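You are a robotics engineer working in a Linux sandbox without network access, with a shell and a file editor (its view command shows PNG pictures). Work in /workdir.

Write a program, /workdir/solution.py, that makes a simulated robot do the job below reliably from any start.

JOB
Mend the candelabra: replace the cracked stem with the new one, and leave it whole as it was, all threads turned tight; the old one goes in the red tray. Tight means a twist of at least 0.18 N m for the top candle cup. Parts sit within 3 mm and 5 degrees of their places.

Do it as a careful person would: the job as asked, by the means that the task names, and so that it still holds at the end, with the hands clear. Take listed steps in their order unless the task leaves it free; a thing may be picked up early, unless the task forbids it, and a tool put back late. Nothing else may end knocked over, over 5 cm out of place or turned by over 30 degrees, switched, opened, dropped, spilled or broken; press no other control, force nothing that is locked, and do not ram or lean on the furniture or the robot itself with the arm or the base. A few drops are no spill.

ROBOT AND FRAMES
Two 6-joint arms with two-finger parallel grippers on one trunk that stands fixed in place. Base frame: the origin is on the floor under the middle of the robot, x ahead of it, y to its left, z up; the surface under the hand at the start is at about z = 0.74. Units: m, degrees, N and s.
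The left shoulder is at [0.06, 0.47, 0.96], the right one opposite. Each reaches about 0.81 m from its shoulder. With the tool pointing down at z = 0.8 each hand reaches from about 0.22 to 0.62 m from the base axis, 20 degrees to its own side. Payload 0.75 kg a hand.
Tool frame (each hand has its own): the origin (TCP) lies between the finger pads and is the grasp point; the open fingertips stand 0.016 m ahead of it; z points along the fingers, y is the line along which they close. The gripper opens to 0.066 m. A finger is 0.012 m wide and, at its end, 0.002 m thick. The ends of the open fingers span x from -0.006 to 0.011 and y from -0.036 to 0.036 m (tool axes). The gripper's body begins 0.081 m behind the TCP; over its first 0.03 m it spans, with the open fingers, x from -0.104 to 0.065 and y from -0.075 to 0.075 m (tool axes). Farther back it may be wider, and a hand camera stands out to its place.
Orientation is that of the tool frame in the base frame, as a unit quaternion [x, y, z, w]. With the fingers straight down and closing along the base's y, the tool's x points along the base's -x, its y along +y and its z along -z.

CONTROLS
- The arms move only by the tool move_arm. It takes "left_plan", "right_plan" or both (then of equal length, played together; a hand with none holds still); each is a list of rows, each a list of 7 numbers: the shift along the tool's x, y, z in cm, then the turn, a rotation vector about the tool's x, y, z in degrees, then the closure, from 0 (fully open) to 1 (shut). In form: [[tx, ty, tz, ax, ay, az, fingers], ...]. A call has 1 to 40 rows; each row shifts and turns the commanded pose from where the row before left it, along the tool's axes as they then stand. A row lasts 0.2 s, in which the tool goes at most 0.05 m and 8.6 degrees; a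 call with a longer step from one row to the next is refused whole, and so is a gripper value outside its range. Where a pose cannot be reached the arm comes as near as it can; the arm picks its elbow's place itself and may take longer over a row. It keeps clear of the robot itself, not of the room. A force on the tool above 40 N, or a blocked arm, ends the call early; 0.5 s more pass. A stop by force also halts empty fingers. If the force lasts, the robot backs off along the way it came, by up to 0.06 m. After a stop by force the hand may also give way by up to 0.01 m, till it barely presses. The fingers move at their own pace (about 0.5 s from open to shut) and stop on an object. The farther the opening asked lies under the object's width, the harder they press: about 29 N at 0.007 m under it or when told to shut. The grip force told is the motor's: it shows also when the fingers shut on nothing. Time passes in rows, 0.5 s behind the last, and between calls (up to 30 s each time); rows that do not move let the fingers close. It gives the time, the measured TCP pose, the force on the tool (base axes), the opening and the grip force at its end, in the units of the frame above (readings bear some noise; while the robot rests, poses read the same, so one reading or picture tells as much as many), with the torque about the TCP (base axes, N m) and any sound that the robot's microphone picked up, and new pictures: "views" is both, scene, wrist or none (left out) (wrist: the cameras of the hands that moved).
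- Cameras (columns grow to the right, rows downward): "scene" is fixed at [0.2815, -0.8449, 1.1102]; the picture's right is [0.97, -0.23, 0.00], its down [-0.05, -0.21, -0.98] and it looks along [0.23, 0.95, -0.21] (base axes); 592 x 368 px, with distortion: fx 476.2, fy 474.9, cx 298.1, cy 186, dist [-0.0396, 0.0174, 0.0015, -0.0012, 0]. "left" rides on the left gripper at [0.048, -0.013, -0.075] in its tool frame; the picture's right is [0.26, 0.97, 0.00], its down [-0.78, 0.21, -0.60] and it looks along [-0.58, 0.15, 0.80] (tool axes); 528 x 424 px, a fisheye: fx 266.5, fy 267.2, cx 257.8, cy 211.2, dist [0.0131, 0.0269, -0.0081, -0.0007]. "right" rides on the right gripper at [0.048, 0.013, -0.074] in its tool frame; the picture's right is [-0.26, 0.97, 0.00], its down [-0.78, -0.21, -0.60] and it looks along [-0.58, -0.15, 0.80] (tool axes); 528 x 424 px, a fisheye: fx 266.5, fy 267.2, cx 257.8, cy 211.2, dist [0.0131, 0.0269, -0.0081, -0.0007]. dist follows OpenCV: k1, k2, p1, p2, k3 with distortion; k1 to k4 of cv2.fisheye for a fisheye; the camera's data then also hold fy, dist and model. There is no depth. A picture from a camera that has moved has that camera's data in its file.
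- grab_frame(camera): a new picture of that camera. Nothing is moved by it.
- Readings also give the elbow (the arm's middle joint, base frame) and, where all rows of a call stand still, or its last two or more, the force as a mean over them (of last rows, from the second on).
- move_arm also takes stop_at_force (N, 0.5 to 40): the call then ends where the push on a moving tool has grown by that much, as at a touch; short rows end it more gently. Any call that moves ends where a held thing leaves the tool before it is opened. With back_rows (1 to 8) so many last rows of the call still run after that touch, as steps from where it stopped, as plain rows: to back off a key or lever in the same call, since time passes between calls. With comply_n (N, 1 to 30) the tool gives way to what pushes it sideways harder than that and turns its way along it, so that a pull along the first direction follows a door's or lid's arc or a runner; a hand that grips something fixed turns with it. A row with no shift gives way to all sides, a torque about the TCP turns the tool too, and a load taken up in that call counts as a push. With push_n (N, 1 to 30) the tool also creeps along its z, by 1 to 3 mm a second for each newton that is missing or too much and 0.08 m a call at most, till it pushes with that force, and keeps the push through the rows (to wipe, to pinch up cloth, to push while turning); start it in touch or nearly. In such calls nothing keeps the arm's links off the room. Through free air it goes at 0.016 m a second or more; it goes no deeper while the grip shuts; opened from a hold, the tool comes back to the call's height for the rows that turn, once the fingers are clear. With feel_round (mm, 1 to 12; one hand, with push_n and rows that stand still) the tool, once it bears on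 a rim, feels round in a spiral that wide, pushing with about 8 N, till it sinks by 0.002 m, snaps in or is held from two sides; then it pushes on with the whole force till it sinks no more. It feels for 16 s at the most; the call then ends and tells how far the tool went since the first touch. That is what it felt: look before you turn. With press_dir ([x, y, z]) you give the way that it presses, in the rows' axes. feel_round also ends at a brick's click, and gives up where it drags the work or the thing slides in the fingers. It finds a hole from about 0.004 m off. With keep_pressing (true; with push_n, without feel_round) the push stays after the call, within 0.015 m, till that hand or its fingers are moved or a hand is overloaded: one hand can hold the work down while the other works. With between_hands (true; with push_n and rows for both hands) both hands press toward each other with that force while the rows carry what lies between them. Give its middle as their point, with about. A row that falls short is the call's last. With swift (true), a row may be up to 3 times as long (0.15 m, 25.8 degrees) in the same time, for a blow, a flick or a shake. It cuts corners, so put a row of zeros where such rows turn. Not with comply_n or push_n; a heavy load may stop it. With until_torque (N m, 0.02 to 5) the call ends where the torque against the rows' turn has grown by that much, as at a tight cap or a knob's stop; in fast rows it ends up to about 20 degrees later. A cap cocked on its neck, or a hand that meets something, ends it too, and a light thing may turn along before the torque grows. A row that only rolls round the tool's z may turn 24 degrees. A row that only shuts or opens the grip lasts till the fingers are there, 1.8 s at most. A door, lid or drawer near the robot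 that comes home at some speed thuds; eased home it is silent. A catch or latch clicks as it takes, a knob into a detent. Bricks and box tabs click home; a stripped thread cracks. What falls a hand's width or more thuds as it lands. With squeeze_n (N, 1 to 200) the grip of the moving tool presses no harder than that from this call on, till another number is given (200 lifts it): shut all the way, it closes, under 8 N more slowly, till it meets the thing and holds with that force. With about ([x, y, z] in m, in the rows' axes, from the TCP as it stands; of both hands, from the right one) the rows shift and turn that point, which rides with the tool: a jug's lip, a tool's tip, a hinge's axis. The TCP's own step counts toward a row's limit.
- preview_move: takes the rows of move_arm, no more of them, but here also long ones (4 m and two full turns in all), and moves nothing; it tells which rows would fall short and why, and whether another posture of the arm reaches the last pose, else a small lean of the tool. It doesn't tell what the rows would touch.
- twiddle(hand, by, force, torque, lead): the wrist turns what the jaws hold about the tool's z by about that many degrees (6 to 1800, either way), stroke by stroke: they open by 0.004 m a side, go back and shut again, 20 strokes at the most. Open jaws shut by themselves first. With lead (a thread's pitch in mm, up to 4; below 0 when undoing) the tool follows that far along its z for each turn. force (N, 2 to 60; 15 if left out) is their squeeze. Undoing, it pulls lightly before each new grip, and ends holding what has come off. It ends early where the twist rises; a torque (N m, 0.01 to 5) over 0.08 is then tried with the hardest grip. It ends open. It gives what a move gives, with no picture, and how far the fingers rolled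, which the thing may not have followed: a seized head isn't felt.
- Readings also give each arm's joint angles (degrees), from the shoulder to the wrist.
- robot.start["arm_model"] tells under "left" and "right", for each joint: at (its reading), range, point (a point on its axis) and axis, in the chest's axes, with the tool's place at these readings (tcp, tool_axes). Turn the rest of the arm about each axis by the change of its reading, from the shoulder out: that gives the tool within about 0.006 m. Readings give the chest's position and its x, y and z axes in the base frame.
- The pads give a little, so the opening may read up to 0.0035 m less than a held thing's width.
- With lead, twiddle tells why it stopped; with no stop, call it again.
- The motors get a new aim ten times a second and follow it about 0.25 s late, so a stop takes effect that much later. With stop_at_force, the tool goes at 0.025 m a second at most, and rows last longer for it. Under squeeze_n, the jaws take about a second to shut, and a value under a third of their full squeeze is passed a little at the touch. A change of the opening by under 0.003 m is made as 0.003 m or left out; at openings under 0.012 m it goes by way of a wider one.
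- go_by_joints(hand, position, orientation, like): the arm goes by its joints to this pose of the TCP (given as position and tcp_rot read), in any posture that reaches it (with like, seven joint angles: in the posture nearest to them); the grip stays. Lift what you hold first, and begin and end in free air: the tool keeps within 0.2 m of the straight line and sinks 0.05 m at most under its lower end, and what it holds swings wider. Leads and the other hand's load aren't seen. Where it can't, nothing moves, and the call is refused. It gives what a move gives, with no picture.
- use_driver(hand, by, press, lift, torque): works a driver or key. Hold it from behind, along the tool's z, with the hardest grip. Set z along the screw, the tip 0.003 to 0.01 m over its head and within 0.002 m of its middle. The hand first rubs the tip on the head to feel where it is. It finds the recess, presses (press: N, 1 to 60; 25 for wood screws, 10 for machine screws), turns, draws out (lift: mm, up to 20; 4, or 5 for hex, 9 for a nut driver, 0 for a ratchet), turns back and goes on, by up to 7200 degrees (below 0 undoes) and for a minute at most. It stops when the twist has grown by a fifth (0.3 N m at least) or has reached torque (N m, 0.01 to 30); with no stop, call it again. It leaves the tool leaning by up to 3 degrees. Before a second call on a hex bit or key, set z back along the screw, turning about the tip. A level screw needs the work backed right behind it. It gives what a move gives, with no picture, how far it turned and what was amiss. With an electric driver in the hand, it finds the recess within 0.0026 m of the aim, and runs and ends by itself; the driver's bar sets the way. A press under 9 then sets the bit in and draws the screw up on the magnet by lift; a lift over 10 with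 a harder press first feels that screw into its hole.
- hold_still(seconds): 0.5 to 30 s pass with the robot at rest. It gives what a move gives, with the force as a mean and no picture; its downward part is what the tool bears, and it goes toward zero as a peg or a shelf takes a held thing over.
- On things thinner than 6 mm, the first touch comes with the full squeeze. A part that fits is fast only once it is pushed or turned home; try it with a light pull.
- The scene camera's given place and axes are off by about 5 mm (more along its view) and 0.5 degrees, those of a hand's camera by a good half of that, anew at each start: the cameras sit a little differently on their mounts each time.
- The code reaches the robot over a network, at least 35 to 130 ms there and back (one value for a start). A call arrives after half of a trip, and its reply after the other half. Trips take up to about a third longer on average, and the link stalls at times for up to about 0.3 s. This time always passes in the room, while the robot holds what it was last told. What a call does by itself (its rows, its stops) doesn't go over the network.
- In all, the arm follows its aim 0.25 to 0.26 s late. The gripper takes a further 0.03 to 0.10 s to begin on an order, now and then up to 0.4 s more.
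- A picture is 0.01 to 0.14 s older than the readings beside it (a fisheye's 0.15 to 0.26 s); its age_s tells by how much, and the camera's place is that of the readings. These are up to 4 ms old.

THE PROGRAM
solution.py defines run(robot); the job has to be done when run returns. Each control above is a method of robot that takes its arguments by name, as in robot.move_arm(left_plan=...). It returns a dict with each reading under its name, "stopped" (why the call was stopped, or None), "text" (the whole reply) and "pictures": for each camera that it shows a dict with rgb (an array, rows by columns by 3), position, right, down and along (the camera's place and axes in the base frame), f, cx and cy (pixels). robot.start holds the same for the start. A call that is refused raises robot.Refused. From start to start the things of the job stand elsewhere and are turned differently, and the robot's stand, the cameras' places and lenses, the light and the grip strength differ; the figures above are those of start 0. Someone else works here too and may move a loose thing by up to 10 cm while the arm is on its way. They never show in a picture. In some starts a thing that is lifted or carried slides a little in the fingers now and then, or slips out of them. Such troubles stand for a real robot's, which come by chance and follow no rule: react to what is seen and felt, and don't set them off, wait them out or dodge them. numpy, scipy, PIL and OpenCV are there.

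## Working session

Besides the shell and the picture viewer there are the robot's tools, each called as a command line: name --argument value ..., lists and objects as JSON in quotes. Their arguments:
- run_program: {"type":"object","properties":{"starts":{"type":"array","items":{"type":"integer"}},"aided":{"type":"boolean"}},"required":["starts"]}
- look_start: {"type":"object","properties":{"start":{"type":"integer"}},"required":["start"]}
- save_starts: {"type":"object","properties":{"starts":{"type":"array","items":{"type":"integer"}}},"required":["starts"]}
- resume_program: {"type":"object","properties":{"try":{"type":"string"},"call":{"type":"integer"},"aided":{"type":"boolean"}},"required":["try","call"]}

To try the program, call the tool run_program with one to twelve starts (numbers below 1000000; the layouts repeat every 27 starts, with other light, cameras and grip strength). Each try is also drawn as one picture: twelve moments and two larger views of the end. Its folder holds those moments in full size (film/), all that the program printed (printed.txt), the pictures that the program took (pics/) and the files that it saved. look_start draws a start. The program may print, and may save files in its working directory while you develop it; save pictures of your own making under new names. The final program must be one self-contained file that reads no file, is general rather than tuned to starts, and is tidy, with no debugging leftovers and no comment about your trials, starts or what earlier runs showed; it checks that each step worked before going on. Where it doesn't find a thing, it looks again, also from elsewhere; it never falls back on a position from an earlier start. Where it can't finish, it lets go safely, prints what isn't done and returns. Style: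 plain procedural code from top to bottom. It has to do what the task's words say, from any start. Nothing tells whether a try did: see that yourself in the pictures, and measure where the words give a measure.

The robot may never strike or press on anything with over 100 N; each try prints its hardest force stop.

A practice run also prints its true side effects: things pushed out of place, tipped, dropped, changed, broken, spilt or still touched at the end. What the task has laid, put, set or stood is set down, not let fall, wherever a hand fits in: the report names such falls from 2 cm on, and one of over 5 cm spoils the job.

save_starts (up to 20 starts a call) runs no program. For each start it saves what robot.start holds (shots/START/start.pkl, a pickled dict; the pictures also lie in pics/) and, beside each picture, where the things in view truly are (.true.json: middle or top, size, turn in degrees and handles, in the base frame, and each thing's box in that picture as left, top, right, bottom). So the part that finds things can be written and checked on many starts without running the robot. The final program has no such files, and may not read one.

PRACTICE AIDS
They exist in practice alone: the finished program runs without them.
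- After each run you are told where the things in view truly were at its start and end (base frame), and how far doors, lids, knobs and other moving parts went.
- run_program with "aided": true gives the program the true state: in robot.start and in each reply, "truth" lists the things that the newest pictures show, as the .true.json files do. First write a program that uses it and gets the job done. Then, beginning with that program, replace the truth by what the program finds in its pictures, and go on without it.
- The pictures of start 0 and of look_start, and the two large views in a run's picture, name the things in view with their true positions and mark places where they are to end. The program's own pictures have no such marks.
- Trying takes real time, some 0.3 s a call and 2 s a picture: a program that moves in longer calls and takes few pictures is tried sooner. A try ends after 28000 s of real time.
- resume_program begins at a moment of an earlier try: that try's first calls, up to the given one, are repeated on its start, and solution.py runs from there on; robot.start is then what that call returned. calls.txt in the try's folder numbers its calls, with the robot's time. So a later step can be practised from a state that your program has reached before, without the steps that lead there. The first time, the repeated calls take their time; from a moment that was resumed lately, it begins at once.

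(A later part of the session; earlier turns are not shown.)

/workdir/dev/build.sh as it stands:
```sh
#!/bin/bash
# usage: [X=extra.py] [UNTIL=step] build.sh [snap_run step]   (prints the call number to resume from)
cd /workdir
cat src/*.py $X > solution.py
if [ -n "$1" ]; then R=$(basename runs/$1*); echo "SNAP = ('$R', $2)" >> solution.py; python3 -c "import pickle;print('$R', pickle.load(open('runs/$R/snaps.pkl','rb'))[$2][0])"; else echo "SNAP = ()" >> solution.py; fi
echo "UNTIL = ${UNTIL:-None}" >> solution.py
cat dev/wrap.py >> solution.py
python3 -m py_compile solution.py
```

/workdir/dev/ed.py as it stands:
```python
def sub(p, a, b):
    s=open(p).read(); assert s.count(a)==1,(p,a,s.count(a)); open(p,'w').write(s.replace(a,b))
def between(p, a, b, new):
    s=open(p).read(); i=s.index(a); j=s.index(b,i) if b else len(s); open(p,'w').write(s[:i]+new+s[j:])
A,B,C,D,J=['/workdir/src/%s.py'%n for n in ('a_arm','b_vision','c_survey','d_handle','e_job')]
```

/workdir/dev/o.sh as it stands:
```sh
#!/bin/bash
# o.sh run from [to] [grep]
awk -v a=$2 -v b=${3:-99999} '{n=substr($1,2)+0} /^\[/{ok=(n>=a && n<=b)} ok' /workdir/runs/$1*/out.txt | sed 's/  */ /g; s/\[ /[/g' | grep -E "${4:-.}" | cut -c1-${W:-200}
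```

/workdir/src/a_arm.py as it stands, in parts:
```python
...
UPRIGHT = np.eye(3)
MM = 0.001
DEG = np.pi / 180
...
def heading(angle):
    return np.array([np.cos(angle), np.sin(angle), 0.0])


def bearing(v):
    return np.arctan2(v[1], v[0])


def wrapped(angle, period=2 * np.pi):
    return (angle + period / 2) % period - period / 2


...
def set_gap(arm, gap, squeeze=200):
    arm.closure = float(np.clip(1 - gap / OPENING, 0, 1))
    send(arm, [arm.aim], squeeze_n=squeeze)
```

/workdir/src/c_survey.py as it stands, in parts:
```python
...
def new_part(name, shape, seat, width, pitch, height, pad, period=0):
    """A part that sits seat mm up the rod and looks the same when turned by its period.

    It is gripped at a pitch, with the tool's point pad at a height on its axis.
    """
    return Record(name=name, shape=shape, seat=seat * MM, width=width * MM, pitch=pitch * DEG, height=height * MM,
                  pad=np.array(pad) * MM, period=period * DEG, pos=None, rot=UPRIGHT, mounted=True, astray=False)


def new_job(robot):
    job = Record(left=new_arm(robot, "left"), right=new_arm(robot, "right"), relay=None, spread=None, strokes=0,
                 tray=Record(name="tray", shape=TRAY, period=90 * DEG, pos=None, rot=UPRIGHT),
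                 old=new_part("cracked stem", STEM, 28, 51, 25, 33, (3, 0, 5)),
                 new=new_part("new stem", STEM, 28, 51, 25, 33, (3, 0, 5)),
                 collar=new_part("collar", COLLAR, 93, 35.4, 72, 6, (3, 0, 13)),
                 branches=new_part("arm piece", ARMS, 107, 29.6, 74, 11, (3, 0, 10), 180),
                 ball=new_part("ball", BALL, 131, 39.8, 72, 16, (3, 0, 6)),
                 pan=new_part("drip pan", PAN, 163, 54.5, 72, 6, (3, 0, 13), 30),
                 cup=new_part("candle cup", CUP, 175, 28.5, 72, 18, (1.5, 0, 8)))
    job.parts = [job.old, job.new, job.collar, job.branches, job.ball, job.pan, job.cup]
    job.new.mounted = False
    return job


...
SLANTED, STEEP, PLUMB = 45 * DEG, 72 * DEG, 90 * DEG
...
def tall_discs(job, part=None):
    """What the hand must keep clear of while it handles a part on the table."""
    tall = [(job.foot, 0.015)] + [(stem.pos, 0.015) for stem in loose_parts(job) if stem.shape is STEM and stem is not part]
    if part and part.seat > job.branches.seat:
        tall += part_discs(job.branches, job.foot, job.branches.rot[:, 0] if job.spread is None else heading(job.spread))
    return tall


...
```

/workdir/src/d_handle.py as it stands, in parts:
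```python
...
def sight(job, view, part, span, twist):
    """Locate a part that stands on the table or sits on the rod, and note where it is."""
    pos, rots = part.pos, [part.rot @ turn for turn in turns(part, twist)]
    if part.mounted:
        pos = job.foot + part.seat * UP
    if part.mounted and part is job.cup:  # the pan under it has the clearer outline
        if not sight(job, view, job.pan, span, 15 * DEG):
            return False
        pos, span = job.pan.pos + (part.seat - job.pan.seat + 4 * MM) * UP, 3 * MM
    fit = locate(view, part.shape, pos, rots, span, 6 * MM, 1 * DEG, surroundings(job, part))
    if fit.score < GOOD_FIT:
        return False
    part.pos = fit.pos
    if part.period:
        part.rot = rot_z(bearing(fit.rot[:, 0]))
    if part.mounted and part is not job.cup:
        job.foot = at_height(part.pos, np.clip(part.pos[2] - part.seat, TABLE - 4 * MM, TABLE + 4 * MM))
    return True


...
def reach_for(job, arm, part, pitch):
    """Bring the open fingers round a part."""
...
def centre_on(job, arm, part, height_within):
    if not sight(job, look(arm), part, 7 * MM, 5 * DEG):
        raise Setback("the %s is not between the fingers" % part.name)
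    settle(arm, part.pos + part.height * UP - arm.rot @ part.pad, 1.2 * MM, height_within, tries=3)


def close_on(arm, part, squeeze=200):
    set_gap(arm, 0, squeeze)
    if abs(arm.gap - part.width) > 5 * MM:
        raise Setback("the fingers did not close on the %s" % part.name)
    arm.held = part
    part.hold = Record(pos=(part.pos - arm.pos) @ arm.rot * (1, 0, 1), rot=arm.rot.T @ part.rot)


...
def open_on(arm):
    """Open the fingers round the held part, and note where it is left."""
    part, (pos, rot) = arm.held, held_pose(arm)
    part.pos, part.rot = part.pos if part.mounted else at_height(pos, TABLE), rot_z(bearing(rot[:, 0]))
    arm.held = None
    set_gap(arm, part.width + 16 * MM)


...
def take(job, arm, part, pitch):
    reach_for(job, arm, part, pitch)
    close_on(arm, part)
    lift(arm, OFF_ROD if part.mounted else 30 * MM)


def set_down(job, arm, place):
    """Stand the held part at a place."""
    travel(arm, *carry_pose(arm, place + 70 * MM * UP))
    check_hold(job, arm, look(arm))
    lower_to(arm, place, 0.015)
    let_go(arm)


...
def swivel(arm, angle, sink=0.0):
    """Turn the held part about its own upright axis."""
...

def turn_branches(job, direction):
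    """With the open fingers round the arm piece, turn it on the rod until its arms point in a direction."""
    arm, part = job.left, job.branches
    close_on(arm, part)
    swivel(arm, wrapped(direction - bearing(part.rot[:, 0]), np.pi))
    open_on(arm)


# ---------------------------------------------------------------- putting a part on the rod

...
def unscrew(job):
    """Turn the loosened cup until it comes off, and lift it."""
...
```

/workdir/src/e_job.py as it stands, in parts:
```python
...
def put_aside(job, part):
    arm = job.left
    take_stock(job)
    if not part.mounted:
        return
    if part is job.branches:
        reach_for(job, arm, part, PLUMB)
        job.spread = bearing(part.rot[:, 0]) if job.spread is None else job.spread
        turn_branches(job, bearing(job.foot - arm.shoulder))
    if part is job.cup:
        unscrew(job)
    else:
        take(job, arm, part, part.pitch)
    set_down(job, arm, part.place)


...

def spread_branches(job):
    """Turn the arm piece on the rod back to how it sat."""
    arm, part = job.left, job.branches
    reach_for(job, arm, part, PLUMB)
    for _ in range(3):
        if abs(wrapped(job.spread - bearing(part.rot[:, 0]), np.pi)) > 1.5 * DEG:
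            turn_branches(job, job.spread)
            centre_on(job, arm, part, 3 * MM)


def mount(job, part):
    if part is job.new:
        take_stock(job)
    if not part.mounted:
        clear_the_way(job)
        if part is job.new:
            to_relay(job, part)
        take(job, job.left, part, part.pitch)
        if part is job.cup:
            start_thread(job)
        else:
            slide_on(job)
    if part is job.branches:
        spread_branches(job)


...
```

run_program --starts '[125]' --aided true

```text
start 125: the program ran to its end; ended at 920 s after 529 calls; force stops 0; side effects: none; picture: runs/027_start125/film.png
truly, at the start (base frame, m): candelabra foot middle [0.375, 0.349, 0.833], turned 20.0 degrees; new stem middle [0.526, 0.379, 0.773], turned -99.0 degrees; brass collar middle [0.375, 0.349, 0.84], turned 20.0 degrees; brass arm piece middle [0.375, 0.349, 0.87], turned 20.0 degrees; white china ball middle [0.375, 0.349, 0.887], turned 20.0 degrees; brass drip pan middle [0.375, 0.349, 0.909], turned 20.0 degrees; top candle cup middle [0.375, 0.349, 0.933], turned 20.0 degrees; cracked stem middle [0.375, 0.349, 0.8], turned 20.0 degrees; scrap tray top [0.556, 0.003, 0.744], turned -65.0 degrees; brush middle [0.42, -0.285, 0.784], turned -88.0 degrees; cedar block middle [0.345, -0.285, 0.779], turned -73.0 degrees; folded grey shorts middle [0.386, -0.282, 0.763], turned -89.0 degrees; folded black shorts middle [0.373, -0.292, 0.747], turned -91.0 degrees; cedar ring middle [0.385, 0.655, 0.79], turned -81.0 degrees; folded orange t-shirt middle [0.386, 0.66, 0.771], turned -89.0 degrees; folded red t-shirt middle [0.385, 0.652, 0.75], turned -91.0 degrees
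truly, at the end (base frame, m): candelabra foot middle [0.375, 0.348, 0.833], turned 17.0 degrees; new stem middle [0.374, 0.348, 0.8], turned -112.0 degrees; brass collar middle [0.375, 0.349, 0.84], turned 18.0 degrees; brass arm piece middle [0.375, 0.349, 0.87], turned 17.0 degrees; white china ball middle [0.375, 0.348, 0.887], turned 17.0 degrees; brass drip pan middle [0.375, 0.348, 0.909], turned 28.0 degrees; top candle cup middle [0.375, 0.348, 0.933], turned -87.0 degrees; cracked stem middle [0.558, 0.003, 0.776], turned -25.0 degrees; scrap tray top [0.556, 0.004, 0.744], turned -65.0 degrees; brush middle [0.42, -0.285, 0.784], turned -88.0 degrees; cedar block middle [0.345, -0.285, 0.779], turned -73.0 degrees; folded grey shorts middle [0.386, -0.282, 0.763], turned -89.0 degrees; folded black shorts middle [0.373, -0.292, 0.747], turned -91.0 degrees; green t-shirt middle [0.62, -0.251, 0.776], its own corners (two of the hem, then the upper outer ends) [[0.541, -0.255, 0.745], [0.613, -0.247, 0.745], [0.669, -0.349, 0.745], [0.565, -0.174, 0.745]], the middle of its top edge [0.704, -0.274, 0.749], 21% lying open; white tray middle [0.617, -0.26, 0.765], turned -90.0 degrees
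The candle cup is tight: the wrist read 0.36 N m.
The candelabra is mended.
 real 1534 s cpu 84
```

```bash
cd /workdir; cp -r src dev/src_v3; dev/o.sh 027 0 999 'OFFSET|STEP|HOLD|!!|Setb|COMES|WRENCH|MISSING|TRUTH' | cut -c1-140; cat runs/027*/printed.txt | tail -5
```

```text
[0 0s] STEP 0 call 0 prepare ['new stem']
[25 42s] STEP 1 call 25 loosen ['candle cup']
[54 78s] WRENCH [0.08 0.15 0.13 0.11 0.1 0.1 0.07 0.03 0.04 0.06 0.05 0.06 0.05 0.03 0.04]
[56 80s] TRUTH cup 375 349 933 y80 t0
[62 92s] TRUTH cup 375 349 934 y30 t0
[67 102s] TRUTH pan 375 349 909 y21 t0; cup 375 349 935 y-15 t0
[72 112s] TRUTH cup 375 349 936 y-65 t0
[77 122s] TRUTH cup 375 349 937 y-117 t0
[83 132s] TRUTH cup 375 349 939 y-163 t0
[87 141s] STEP 2 call 87 put_aside ['candle cup']
[90 144s] TRUTH cup 375 349 940 y143 t0
[105 167s] COMES True
[111 178s] TRUTH cup 475 125 821 y-79 t2
[111 178s] HOLD [0.5 0.2 26.4] pitch 91.6 side -0.3
[115 190s] STEP 3 call 115 put_aside ['drip pan']
[118 195s] TRUTH cup 476 126 758 y-79 t0
[131 215s] TRUTH pan 303 -64 807 y-23 t0
[131 215s] HOLD [5.2 -0.4 19.3] pitch 71.8 side 1.5
[135 222s] STEP 4 call 135 put_aside ['ball']
[138 227s] TRUTH pan 305 -63 746 y-23 t0
[150 247s] TRUTH ball 627 261 819 y21 t0
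[150 247s] HOLD [8.3 -0.2 23. ] pitch 72.0 side 0.9
[154 257s] STEP 5 call 154 put_aside ['arm piece']
[157 263s] TRUTH ball 628 258 756 y21 t0
[168 284s] TRUTH piece 375 348 870 y-21 t0
[178 308s] TRUTH piece 504 218 825 y-30 t0; stem 375 349 801 y20 t0
[178 308s] HOLD [6. 0.1 21.1] pitch 74.4 side -0.1
[182 316s] STEP 6 call 182 put_aside ['collar']
[185 320s] TRUTH piece 506 213 763 y-30 t0
[197 341s] TRUTH collar 377 480 817 y42 t0
[197 341s] HOLD [3.1 0.1 18.7] pitch 71.3 side 0.7
[201 351s] STEP 7 call 201 discard ['cracked stem']
[204 356s] TRUTH collar 376 479 747 y42 t0
[217 383s] TRUTH stem 384 111 840 y-7 t0
[217 383s] HOLD [31.8 -0.4 17.8] pitch 23.8 side 0.8
[226 403s] TRUTH stem 386 109 773 y-7 t0
[239 425s] TRUTH stem 559 3 840 y-25 t1
[241 427s] TRUTH stem 557 1 836 y-25 t1
[241 427s] HOLD [23.5 -0.3 28.2] pitch 46.9 side 0.7
[246 433s] TRUTH stem 558 3 776 y-25 t0; tray 556 4 754 y-65 t0
[248 438s] STEP 8 call 248 mount ['new stem']
[264 463s] TRUTH new 383 113 838 y-136 t0
[264 463s] HOLD [13.3 0.2 34.9] pitch 72.9 side -0.1
[272 478s] TRUTH new 384 112 773 y-136 t0
[281 492s] TRUTH new 376 350 975 y-108 t1
[281 492s] HOLD [31.3 0.5 18.6] pitch 25.2 side -0.5
[284 498s] TRUTH new 377 349 965 y-109 t0
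[284 498s] OFFSET new stem [-2.5 -0.9 -8. ] across 1.9 own [0.5 -0.5 -7.9]
[291 505s] TRUTH new 375 349 952 y-109 t2
[291 505s] OFFSET new stem [-1.1 -6.5 9.2] across -1.5 own [3.5 -1.2 4.9]
[298 522s] TRUTH new 374 349 801 y-109 t0
[298 522s] STEP 9 call 298 mount ['collar']
[312 548s] TRUTH collar 375 349 974 y20 t0
[312 548s] HOLD [6.1 -0.1 18.6] pitch 69.9 side 0.9
[315 554s] TRUTH collar 376 349 940 y20 t2
[315 554s] OFFSET collar [-0.7 0. -9. ] across 0.6 own [-1.7 -0. -7. ]
[319 557s] TRUTH collar 375 350 924 y21 t1
[319 557s] OFFSET collar [1. 0.2 7.3] across -0.8 own [-0.4 -1. 8.9]
[326 572s] TRUTH collar 376 349 840 y21 t0
[326 572s] STEP 10 call 326 mount ['arm piece']
[342 603s] TRUTH piece 374 350 990 y-21 t0
[342 603s] HOLD [6. -0. 19.8] pitch 74.0 side 0.1
[345 611s] TRUTH piece 376 350 952 y-21 t0
[345 611s] OFFSET arm piece [-0.4 -0.8 -4.4] across 0.0 own [1.4 -1.2 -6.9]
[350 616s] TRUTH piece 375 349 940 y-21 t2
[350 616s] OFFSET arm piece [3.3 4.2 6.6] across -1.4 own [3. -0.3 5.2]
[357 629s] TRUTH new 374 349 800 y-109 t0; piece 375 349 870 y-21 t0
[369 651s] TRUTH piece 375 350 870 y20 t0
[369 651s] STEP 11 call 369 mount ['ball']
[384 677s] TRUTH ball 374 348 993 y21 t0
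[384 677s] HOLD [8.8 -0.3 22. ] pitch 72.1 side 1.0
[387 683s] TRUTH ball 375 349 949 y20 t0
[387 683s] OFFSET ball [1.2 0.7 -8.3] across -0.8 own [1.2 -0.3 -9. ]
[390 686s] TRUTH ball 375 349 935 y21 t2
[390 686s] OFFSET ball [2. 2.3 5.2] across -0.9 own [1.2 -0.4 4.3]
[397 698s] TRUTH ball 376 349 887 y21 t0
[397 698s] STEP 12 call 397 mount ['drip pan']
[413 724s] TRUTH pan 374 351 974 y22 t1
[413 724s] HOLD [5. -0.2 16. ] pitch 71.3 side 0.2
[416 730s] TRUTH pan 376 349 941 y22 t2
[416 730s] OFFSET drip pan [-0.3 1.3 -10.2] across 0.8 own [-0.3 -0.6 -11.4]
[423 738s] TRUTH pan 375 348 924 y22 t1
[423 738s] OFFSET drip pan [-1. -1.9 6.6] across 0.2 own [1.4 -0.1 5.4]
[430 750s] TRUTH new 375 349 800 y-109 t0; piece 375 349 870 y20 t0; ball 375 349 887 y20 t0; pan 376 349 909 y31 t0
[430 750s] STEP 13 call 430 mount ['candle cup']
[445 772s] TRUTH cup 374 347 993 y-60 t0
[445 772s] HOLD [5.8 -0.1 25.1] pitch 74.7 side 0.2
[448 778s] TRUTH cup 376 348 954 y-59 t3
[448 778s] OFFSET candle cup [0.3 1.9 -10.6] across 0.5 own [0.3 1.7 -10.4]
[453 783s] TRUTH cup 375 349 940 y-59 t0
[453 783s] OFFSET candle cup [1.2 1.3 2.6] across -0.5 own [1.3 0.3 2.7]
[458 794s] COMES False
[460 797s] STEP 14 call 460 tighten ['candle cup']
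[462 800s] TRUTH cup 375 349 940 y-114 t0
[474 822s] TRUTH foot 376 349 833 y19 t0; piece 376 349 870 y20 t0; ball 376 349 887 y19 t0; pan 376 349 909 y30 t0; cup 376 349 939 y-68 t0
[479 832s] TRUTH new 375 349 800 y-110 t0; collar 376 349 840 y20 t0; piece 376 349 870 y19 t0; pan 377 349 909 y30 t0; cup 376 349 938 y-24
[485 845s] TRUTH new 376 349 800 y-110 t0; collar 377 350 840 y20 t0; piece 376 350 870 y19 t0; ball 376 350 887 y19 t0; pan 376 350 909 y29
[490 855s] TRUTH foot 376 349 833 y18 t0; cup 376 349 936 y81 t0
[495 867s] TRUTH new 376 350 800 y-110 t0; piece 376 350 870 y18 t0; ball 376 350 887 y18 t0; cup 376 349 935 y129 t0
[501 880s] TRUTH foot 376 349 833 y17 t0; new 375 349 800 y-112 t0; collar 376 349 840 y18 t0; piece 376 349 870 y17 t0; ball 376 349 887 y1
[503 887s] !! stopped in row 13 (left hand): the torque grew by the amount asked; the commanded pose is now the measured one ['stopped in ro
[506 890s] TRUTH foot 375 348 833 y17 t0; new 374 348 800 y-111 t0; collar 375 349 840 y18 t0; piece 375 349 870 y17 t0; ball 375 348 887 y1
[521 904s] WRENCH [0.09 0.18 0.19 0.23 0.28 0.31 0.36]
[521 904s] STEP 15 call 521 inspect ['candle cup']
[524 908s] TRUTH new 374 348 800 y-112 t0; cup 375 348 933 y-87 t0
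The candle cup is tight: the wrist read 0.36 N m.
The candelabra is mended.
 real 1534 s cpu 84
```

View /workdir/runs/027_start125/film.png

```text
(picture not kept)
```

```bash
cd /workdir && python3 - <<'E'
exec(open('dev/ed.py').read())
between(D,"def turn_branches(","# ---------------------------------------------------------------- putting",'''def turn_on_rod(job, part, direction):
    """With the open fingers round a part, turn it on the rod until it faces in a direction."""
    close_on(job.left, part)
    swivel(job.left, wrapped(direction - bearing(part.rot[:, 0]), part.period))
    open_on(job.left)


''')
sub(C,"rot=UPRIGHT, mounted=True, astray=False)","rot=UPRIGHT, faced=None,\n                  mounted=True, astray=False)")
sub(C,"relay=None, spread=None, strokes=0","relay=None, strokes=0")
sub(C,"job.branches.rot[:, 0] if job.spread is None else heading(job.spread))","job.branches.rot[:, 0] if job.branches.mounted else heading(job.branches.faced))")
between(J,"    if part is job.branches:\n        reach_for","    set_down(job, arm, part.place)",'''    if part is job.branches:
        reach_for(job, arm, part, PLUMB)
        turn_on_rod(job, part, bearing(job.foot - arm.shoulder))
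    if part is job.cup:
        unscrew(job)
    else:
        take(job, arm, part, part.pitch)
''')
sub(D,'''    set_gap(arm, 0, squeeze)
    if abs(arm.gap''','''    if part.faced is None:
        part.faced = bearing(part.rot[:, 0])
    set_gap(arm, 0, squeeze)
    if abs(arm.gap''')
between(J,"def spread_branches(","def mount(",'''def turn_back(job, part):
    """Turn a part that is not round back to how it faced at first."""
    def askew():
        return abs(wrapped(part.faced - bearing(part.rot[:, 0]), part.period)) > 2 * DEG
    if askew():
        reach_for(job, job.left, part, PLUMB)
    for _ in range(3):
        if askew():
            turn_on_rod(job, part, part.faced)
            centre_on(job, job.left, part, 3 * MM)


''')
sub(J,'''    if part is job.branches:
        spread_branches(job)''','''    if part.period:
        turn_back(job, part)''')
E
grep -n "spread\|turn_branches" src/*.py; dev/build.sh
```

```text
(no output)
```

run_program --starts '[68,57]' --aided true

```text
start 68: the program ran to its end; ended at 938 s after 520 calls; force stops 0; side effects: none; picture: runs/028_start68/film.png
truly, at the start (base frame, m): candelabra foot middle [0.336, 0.081, 0.833], turned -13.0 degrees; new stem middle [0.477, 0.268, 0.773], turned -110.0 degrees; brass collar middle [0.336, 0.081, 0.84], turned -13.0 degrees; brass arm piece middle [0.336, 0.081, 0.87], turned -13.0 degrees; white china ball middle [0.336, 0.081, 0.887], turned -13.0 degrees; brass drip pan middle [0.336, 0.081, 0.909], turned -13.0 degrees; top candle cup middle [0.336, 0.081, 0.933], turned -13.0 degrees; cracked stem middle [0.336, 0.081, 0.8], turned -13.0 degrees; scrap tray top [0.51, -0.119, 0.744], turned -85.0 degrees; red tray middle [0.51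, -0.119, 0.754], turned -85.0 degrees; cedar block middle [0.295, -0.385, 0.779], turned -73.0 degrees; brush middle [0.37, -0.385, 0.784], turned -88.0 degrees; folded grey shorts middle [0.336, -0.382, 0.763], turned -89.0 degrees; folded black shorts middle [0.323, -0.392, 0.747], turned -91.0 degrees
truly, at the end (base frame, m): candelabra foot middle [0.337, 0.079, 0.833], turned -13.0 degrees; new stem middle [0.337, 0.078, 0.8], turned -139.0 degrees; brass collar middle [0.337, 0.079, 0.84], turned -13.0 degrees; brass arm piece middle [0.337, 0.08, 0.87], turned -13.0 degrees; white china ball middle [0.337, 0.078, 0.887], turned -13.0 degrees; brass drip pan middle [0.337, 0.079, 0.909], turned -12.0 degrees; top candle cup middle [0.337, 0.079, 0.933], turned -122.0 degrees; cracked stem middle [0.513, -0.117, 0.776], turned -7.0 degrees; scrap tray top [0.51, -0.119, 0.744], turned -85.0 degrees; brush middle [0.37, -0.385, 0.784], turned -88.0 degrees; folded grey shorts middle [0.336, -0.382, 0.763], turned -89.0 degrees; green t-shirt middle [0.57, -0.351, 0.776], its own corners (two of the hem, then the upper outer ends) [[0.491, -0.355, 0.745], [0.563, -0.347, 0.745], [0.619, -0.449, 0.745], [0.515, -0.274, 0.745]], the middle of its top edge [0.654, -0.374, 0.749], 21% lying open; folded black shorts middle [0.323, -0.392, 0.747], turned -91.0 degrees; white tray middle [0.567, -0.36, 0.765], turned -90.0 degrees; red tray middle [0.51, -0.119, 0.754], turned -85.0 degrees; cedar ring middle [0.335, 0.555, 0.79], turned -81.0 degrees
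The candle cup is tight: the wrist read 0.35 N m.
The candelabra is mended.
 real 1582 s cpu 82

start 57: the program ran to its end; ended at 1253 s after 739 calls; force stops 0; side effects: none; picture: runs/028_start57/film.png
truly, at the start (base frame, m): candelabra foot middle [0.462, 0.057, 0.833], turned -29.0 degrees; new stem middle [0.461, 0.222, 0.773], turned -60.0 degrees; brass collar middle [0.462, 0.057, 0.84], turned -29.0 degrees; brass arm piece middle [0.462, 0.057, 0.87], turned -29.0 degrees; white china ball middle [0.462, 0.057, 0.887], turned -29.0 degrees; brass drip pan middle [0.462, 0.057, 0.909], turned -29.0 degrees; top candle cup middle [0.462, 0.057, 0.933], turned -29.0 degrees; cracked stem middle [0.462, 0.057, 0.8], turned -29.0 degrees; scrap tray top [0.424, -0.161, 0.744], turned -103.0 degrees; red tray middle [0.424, -0.161, 0.754], turned -103.0 degrees
truly, at the end (base frame, m): candelabra foot middle [0.477, 0.048, 0.833], turned -17.0 degrees; new stem middle [0.478, 0.047, 0.8], turned -79.0 degrees; brass collar middle [0.477, 0.047, 0.84], turned -16.0 degrees; brass arm piece middle [0.478, 0.048, 0.87], turned -18.0 degrees; white china ball middle [0.478, 0.048, 0.887], turned -19.0 degrees; brass drip pan middle [0.478, 0.048, 0.909], turned -14.0 degrees; top candle cup middle [0.477, 0.048, 0.933], turned 86.0 degrees; cracked stem middle [0.429, -0.158, 0.776], turned -40.0 degrees; scrap tray top [0.424, -0.161, 0.744], turned -103.0 degrees; cedar ring middle [0.335, 0.505, 0.79], turned -81.0 degrees; folded orange t-shirt middle [0.336, 0.51, 0.771], turned -89.0 degrees; blue shorts middle [0.571, 0.48, 0.775], its own corners (two of the hem, then the upper outer ends) [[0.522, 0.496, 0.745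], [0.564, 0.38, 0.745], [0.605, 0.428, 0.745], [0.602, 0.473, 0.745]], the middle of its top edge [0.665, 0.509, 0.749], 26% lying open; folded red t-shirt middle [0.335, 0.502, 0.75], turned -91.0 degrees; brush middle [0.37, -0.435, 0.784], turned -88.0 degrees; tub middle [0.567, 0.48, 0.777], turned -90.0 degrees; red tray middle [0.424, -0.161, 0.754], turned -103.0 degrees
Setback: the cracked stem is not seen in the tray.
Setback: the cracked stem is not seen in the tray.
Stopped: there were too many setbacks. Not done: check all parts up to the candle cup.
 real 2038 s cpu 89
```

```bash
cd /workdir; cat > dev/s.sh <<'E'
#!/bin/bash
# s.sh run : compact summary
/workdir/dev/o.sh $1 ${2:-0} 9999 'OFFSET|STEP|!!|Setb|COMES|WRENCH|MISSING|TRUTH foot|Stopp' | sed -E 's/; .*//; s/ call [0-9]+//; s/ own .*//; s/OFFSET [a-z ]*/O/; s/ [0-9]+s\]/]/; s/TRUTH //; s/ 833 / /; s/stopped in row [0-9]+ \(left hand\)://' | awk '/STEP/{printf "\n"} {printf "%s ", $0}'; echo
E
chmod +x dev/s.sh; dev/s.sh 028_start68; dev/s.sh 028_start57
```

```text
[0] STEP 0 prepare ['new stem'] 
[25] STEP 1 loosen ['candle cup'] [55] WRENCH [0.07 0.12 0.08 0.07 0.07 0.07 0.06 0.07 0.05 0.03 0.03 0.04 0.03 0.04 0.05] 
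[87] STEP 2 put_aside ['candle cup'] [102] COMES True 
[112] STEP 3 put_aside ['drip pan'] 
[132] STEP 4 put_aside ['ball'] 
[152] STEP 5 put_aside ['arm piece'] 
[181] STEP 6 put_aside ['collar'] 
[201] STEP 7 discard ['cracked stem'] 
[249] STEP 8 mount ['new stem'] [288] O[-3.3 3.1 -7.9] across 4.4 [294] O[-1. -4.6 8.3] across -1.5 
[301] STEP 9 mount ['collar'] [317] O[-1.8 -1.8 -6.4] across 0.7 [322] O[-0.9 -1.7 5.3] across -0.1 
[329] STEP 10 mount ['arm piece'] [345] O[1.5 0.6 -11.2] across -1.0 [350] O[2. 1.4 6.9] across -1.0 
[366] STEP 11 mount ['ball'] [384] O[-0.3 -0.4 -6.8] across 0.0 [388] O[1. -0. 6.1] across -0.9 
[395] STEP 12 mount ['drip pan'] [410] O[-0.9 -0.2 -6.7] across 0.7 [414] O[-0.7 -2.1 6.1] across -0.4 
[421] STEP 13 mount ['candle cup'] [437] O[-0.8 -3.4 -8.4] across -1.0 [443] foot 337 81 y-13 t0 [443] O[2.2 2.4 2.4] across -0.7 [448] COMES False 
[450] STEP 14 tighten ['candle cup'] [452] foot 337 79 y-13 t0 [492] !!  the torque grew by the amount asked [512] WRENCH [0.07 0.16 0.19 0.2 0.2 0.22 0.28 0.32 0.35] 
[512] STEP 15 inspect ['candle cup'] 

[0] STEP 0 prepare ['new stem'] 
[25] STEP 1 loosen ['candle cup'] [57] WRENCH [0.07 0.1 0.08 0.11 0.1 0.07 0.09 0.1 0.11 0.11 0.1 0.08 0.06 0.05 0.06] [67] foot 463 58 y-28 t0 [83] foot 464 59 y-27 t0 [97] foot 471 54 y-10 t0 
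[102] STEP 2 put_aside ['candle cup'] [120] COMES False [123] foot 475 50 y-9 t0 [128] COMES True 
[138] STEP 3 put_aside ['drip pan'] 
[160] STEP 4 put_aside ['ball'] 
[180] STEP 5 put_aside ['arm piece'] 
[212] STEP 6 put_aside ['collar'] 
[232] STEP 7 discard ['cracked stem'] Setback: the cracked stem is not in the tray. 
[298] STEP 8 mount ['new stem'] [335] O[-1.7 -1. -6.7] across 0.6 [342] O[-0.4 -2.2 7.9] across -1.1 
[349] STEP 9 mount ['collar'] [351] !! None ["left hand out of reach, approached as far as the arm can: row 2 (row 2: the arm can't take that pose from this posture [366] O[-1.1 1.6 -8.4] across 1.9 [373] O[2.3 1.3 6.2] across -0.9 
[380] STEP 10 mount ['arm piece'] [399] O[-1.4 0.2 -5.8] across 1.2 [406] O[-1.9 2.2 -1.9] across 2.9 [414] O[-0.4 -0.6 6.6] across -0.1 
[436] STEP 11 mount ['ball'] [454] O[-5. -0.3 -4.8] across 3.5 [461] O[1.3 1. 9.3] across -0.3 
[468] STEP 12 mount ['drip pan'] [487] O[-1. -0.4 -6.2] across 0.5 [492] O[-7.1 -8.3 8.6] across -0.2 
[499] STEP 13 mount ['candle cup'] [515] O[-1.6 -0.3 -2.1] across 1.0 [522] O[1. -0.5 2.1] across -1.0 [527] COMES False 
[529] STEP 14 tighten ['candle cup'] [531] foot 480 50 y-9 t0 [582] !!  the torque grew by the amount asked [585] foot 481 49 y-11 t0 [602] WRENCH [0.02 0.11 0.15 0.16 0.13 0.13 0.19 0.22 0.26 0.3 0.35] 
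[602] STEP 15 inspect ['candle cup'] [605] foot 477 48 y-17 t0 Setback: the cracked stem is not seen in the tray. [631] !! None ["left hand out of reach, approached as far as the arm can: row 5 (row 5: the arm can't take that pose from this posture Setback: the cracked stem is not seen in the tray. Setback: the cracked stem is not seen in the tray. Setback: the cracked stem is not seen in the tray. Setback: the cracked stem is not seen in the tray. Stopped: there were too many setbacks. Not done: check all parts up to the candle cup. 
```

View /workdir/runs/028_start57/film.png

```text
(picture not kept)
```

```bash
cd /workdir && wc -l src/*.py && ls dev
```

```text
  301 src/a_arm.py
  377 src/b_vision.py
  340 src/c_survey.py
  340 src/d_handle.py
  156 src/e_job.py
 1514 total
V2.pkl
ba.py
ba2.py
build.sh
ctx.py
e1.py
e2.py
e3.py
e4.py
e5.py
e6.py
e7.py
ed.py
fing.py
fing2.py
fits.py
fric.py
harvest.py
kin.py
lib0.py
lib1.py
loc.py
m.png
m1.py
mont.py
o.sh
offline.py
par.sh
prof.py
prof2.py
room_0.366_0.132.pkl
room_0.375_0.349.pkl
room_0.399_0.207.pkl
room_0.449_0.038.pkl
room_0.462_0.057.pkl
s.sh
s1.py
scenes_a.png
scenes_b.png
scenes_c.png
src_v1
src_v2
src_v3
t1.py
t10.py
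t11.py
t12.py
t2.py
t3.py
t4.py
t5.py
t6.py
t7.py
t8.py
t9.py
vis0.py
w.png
wrap.py
x1.py
x2.py
z.png
```

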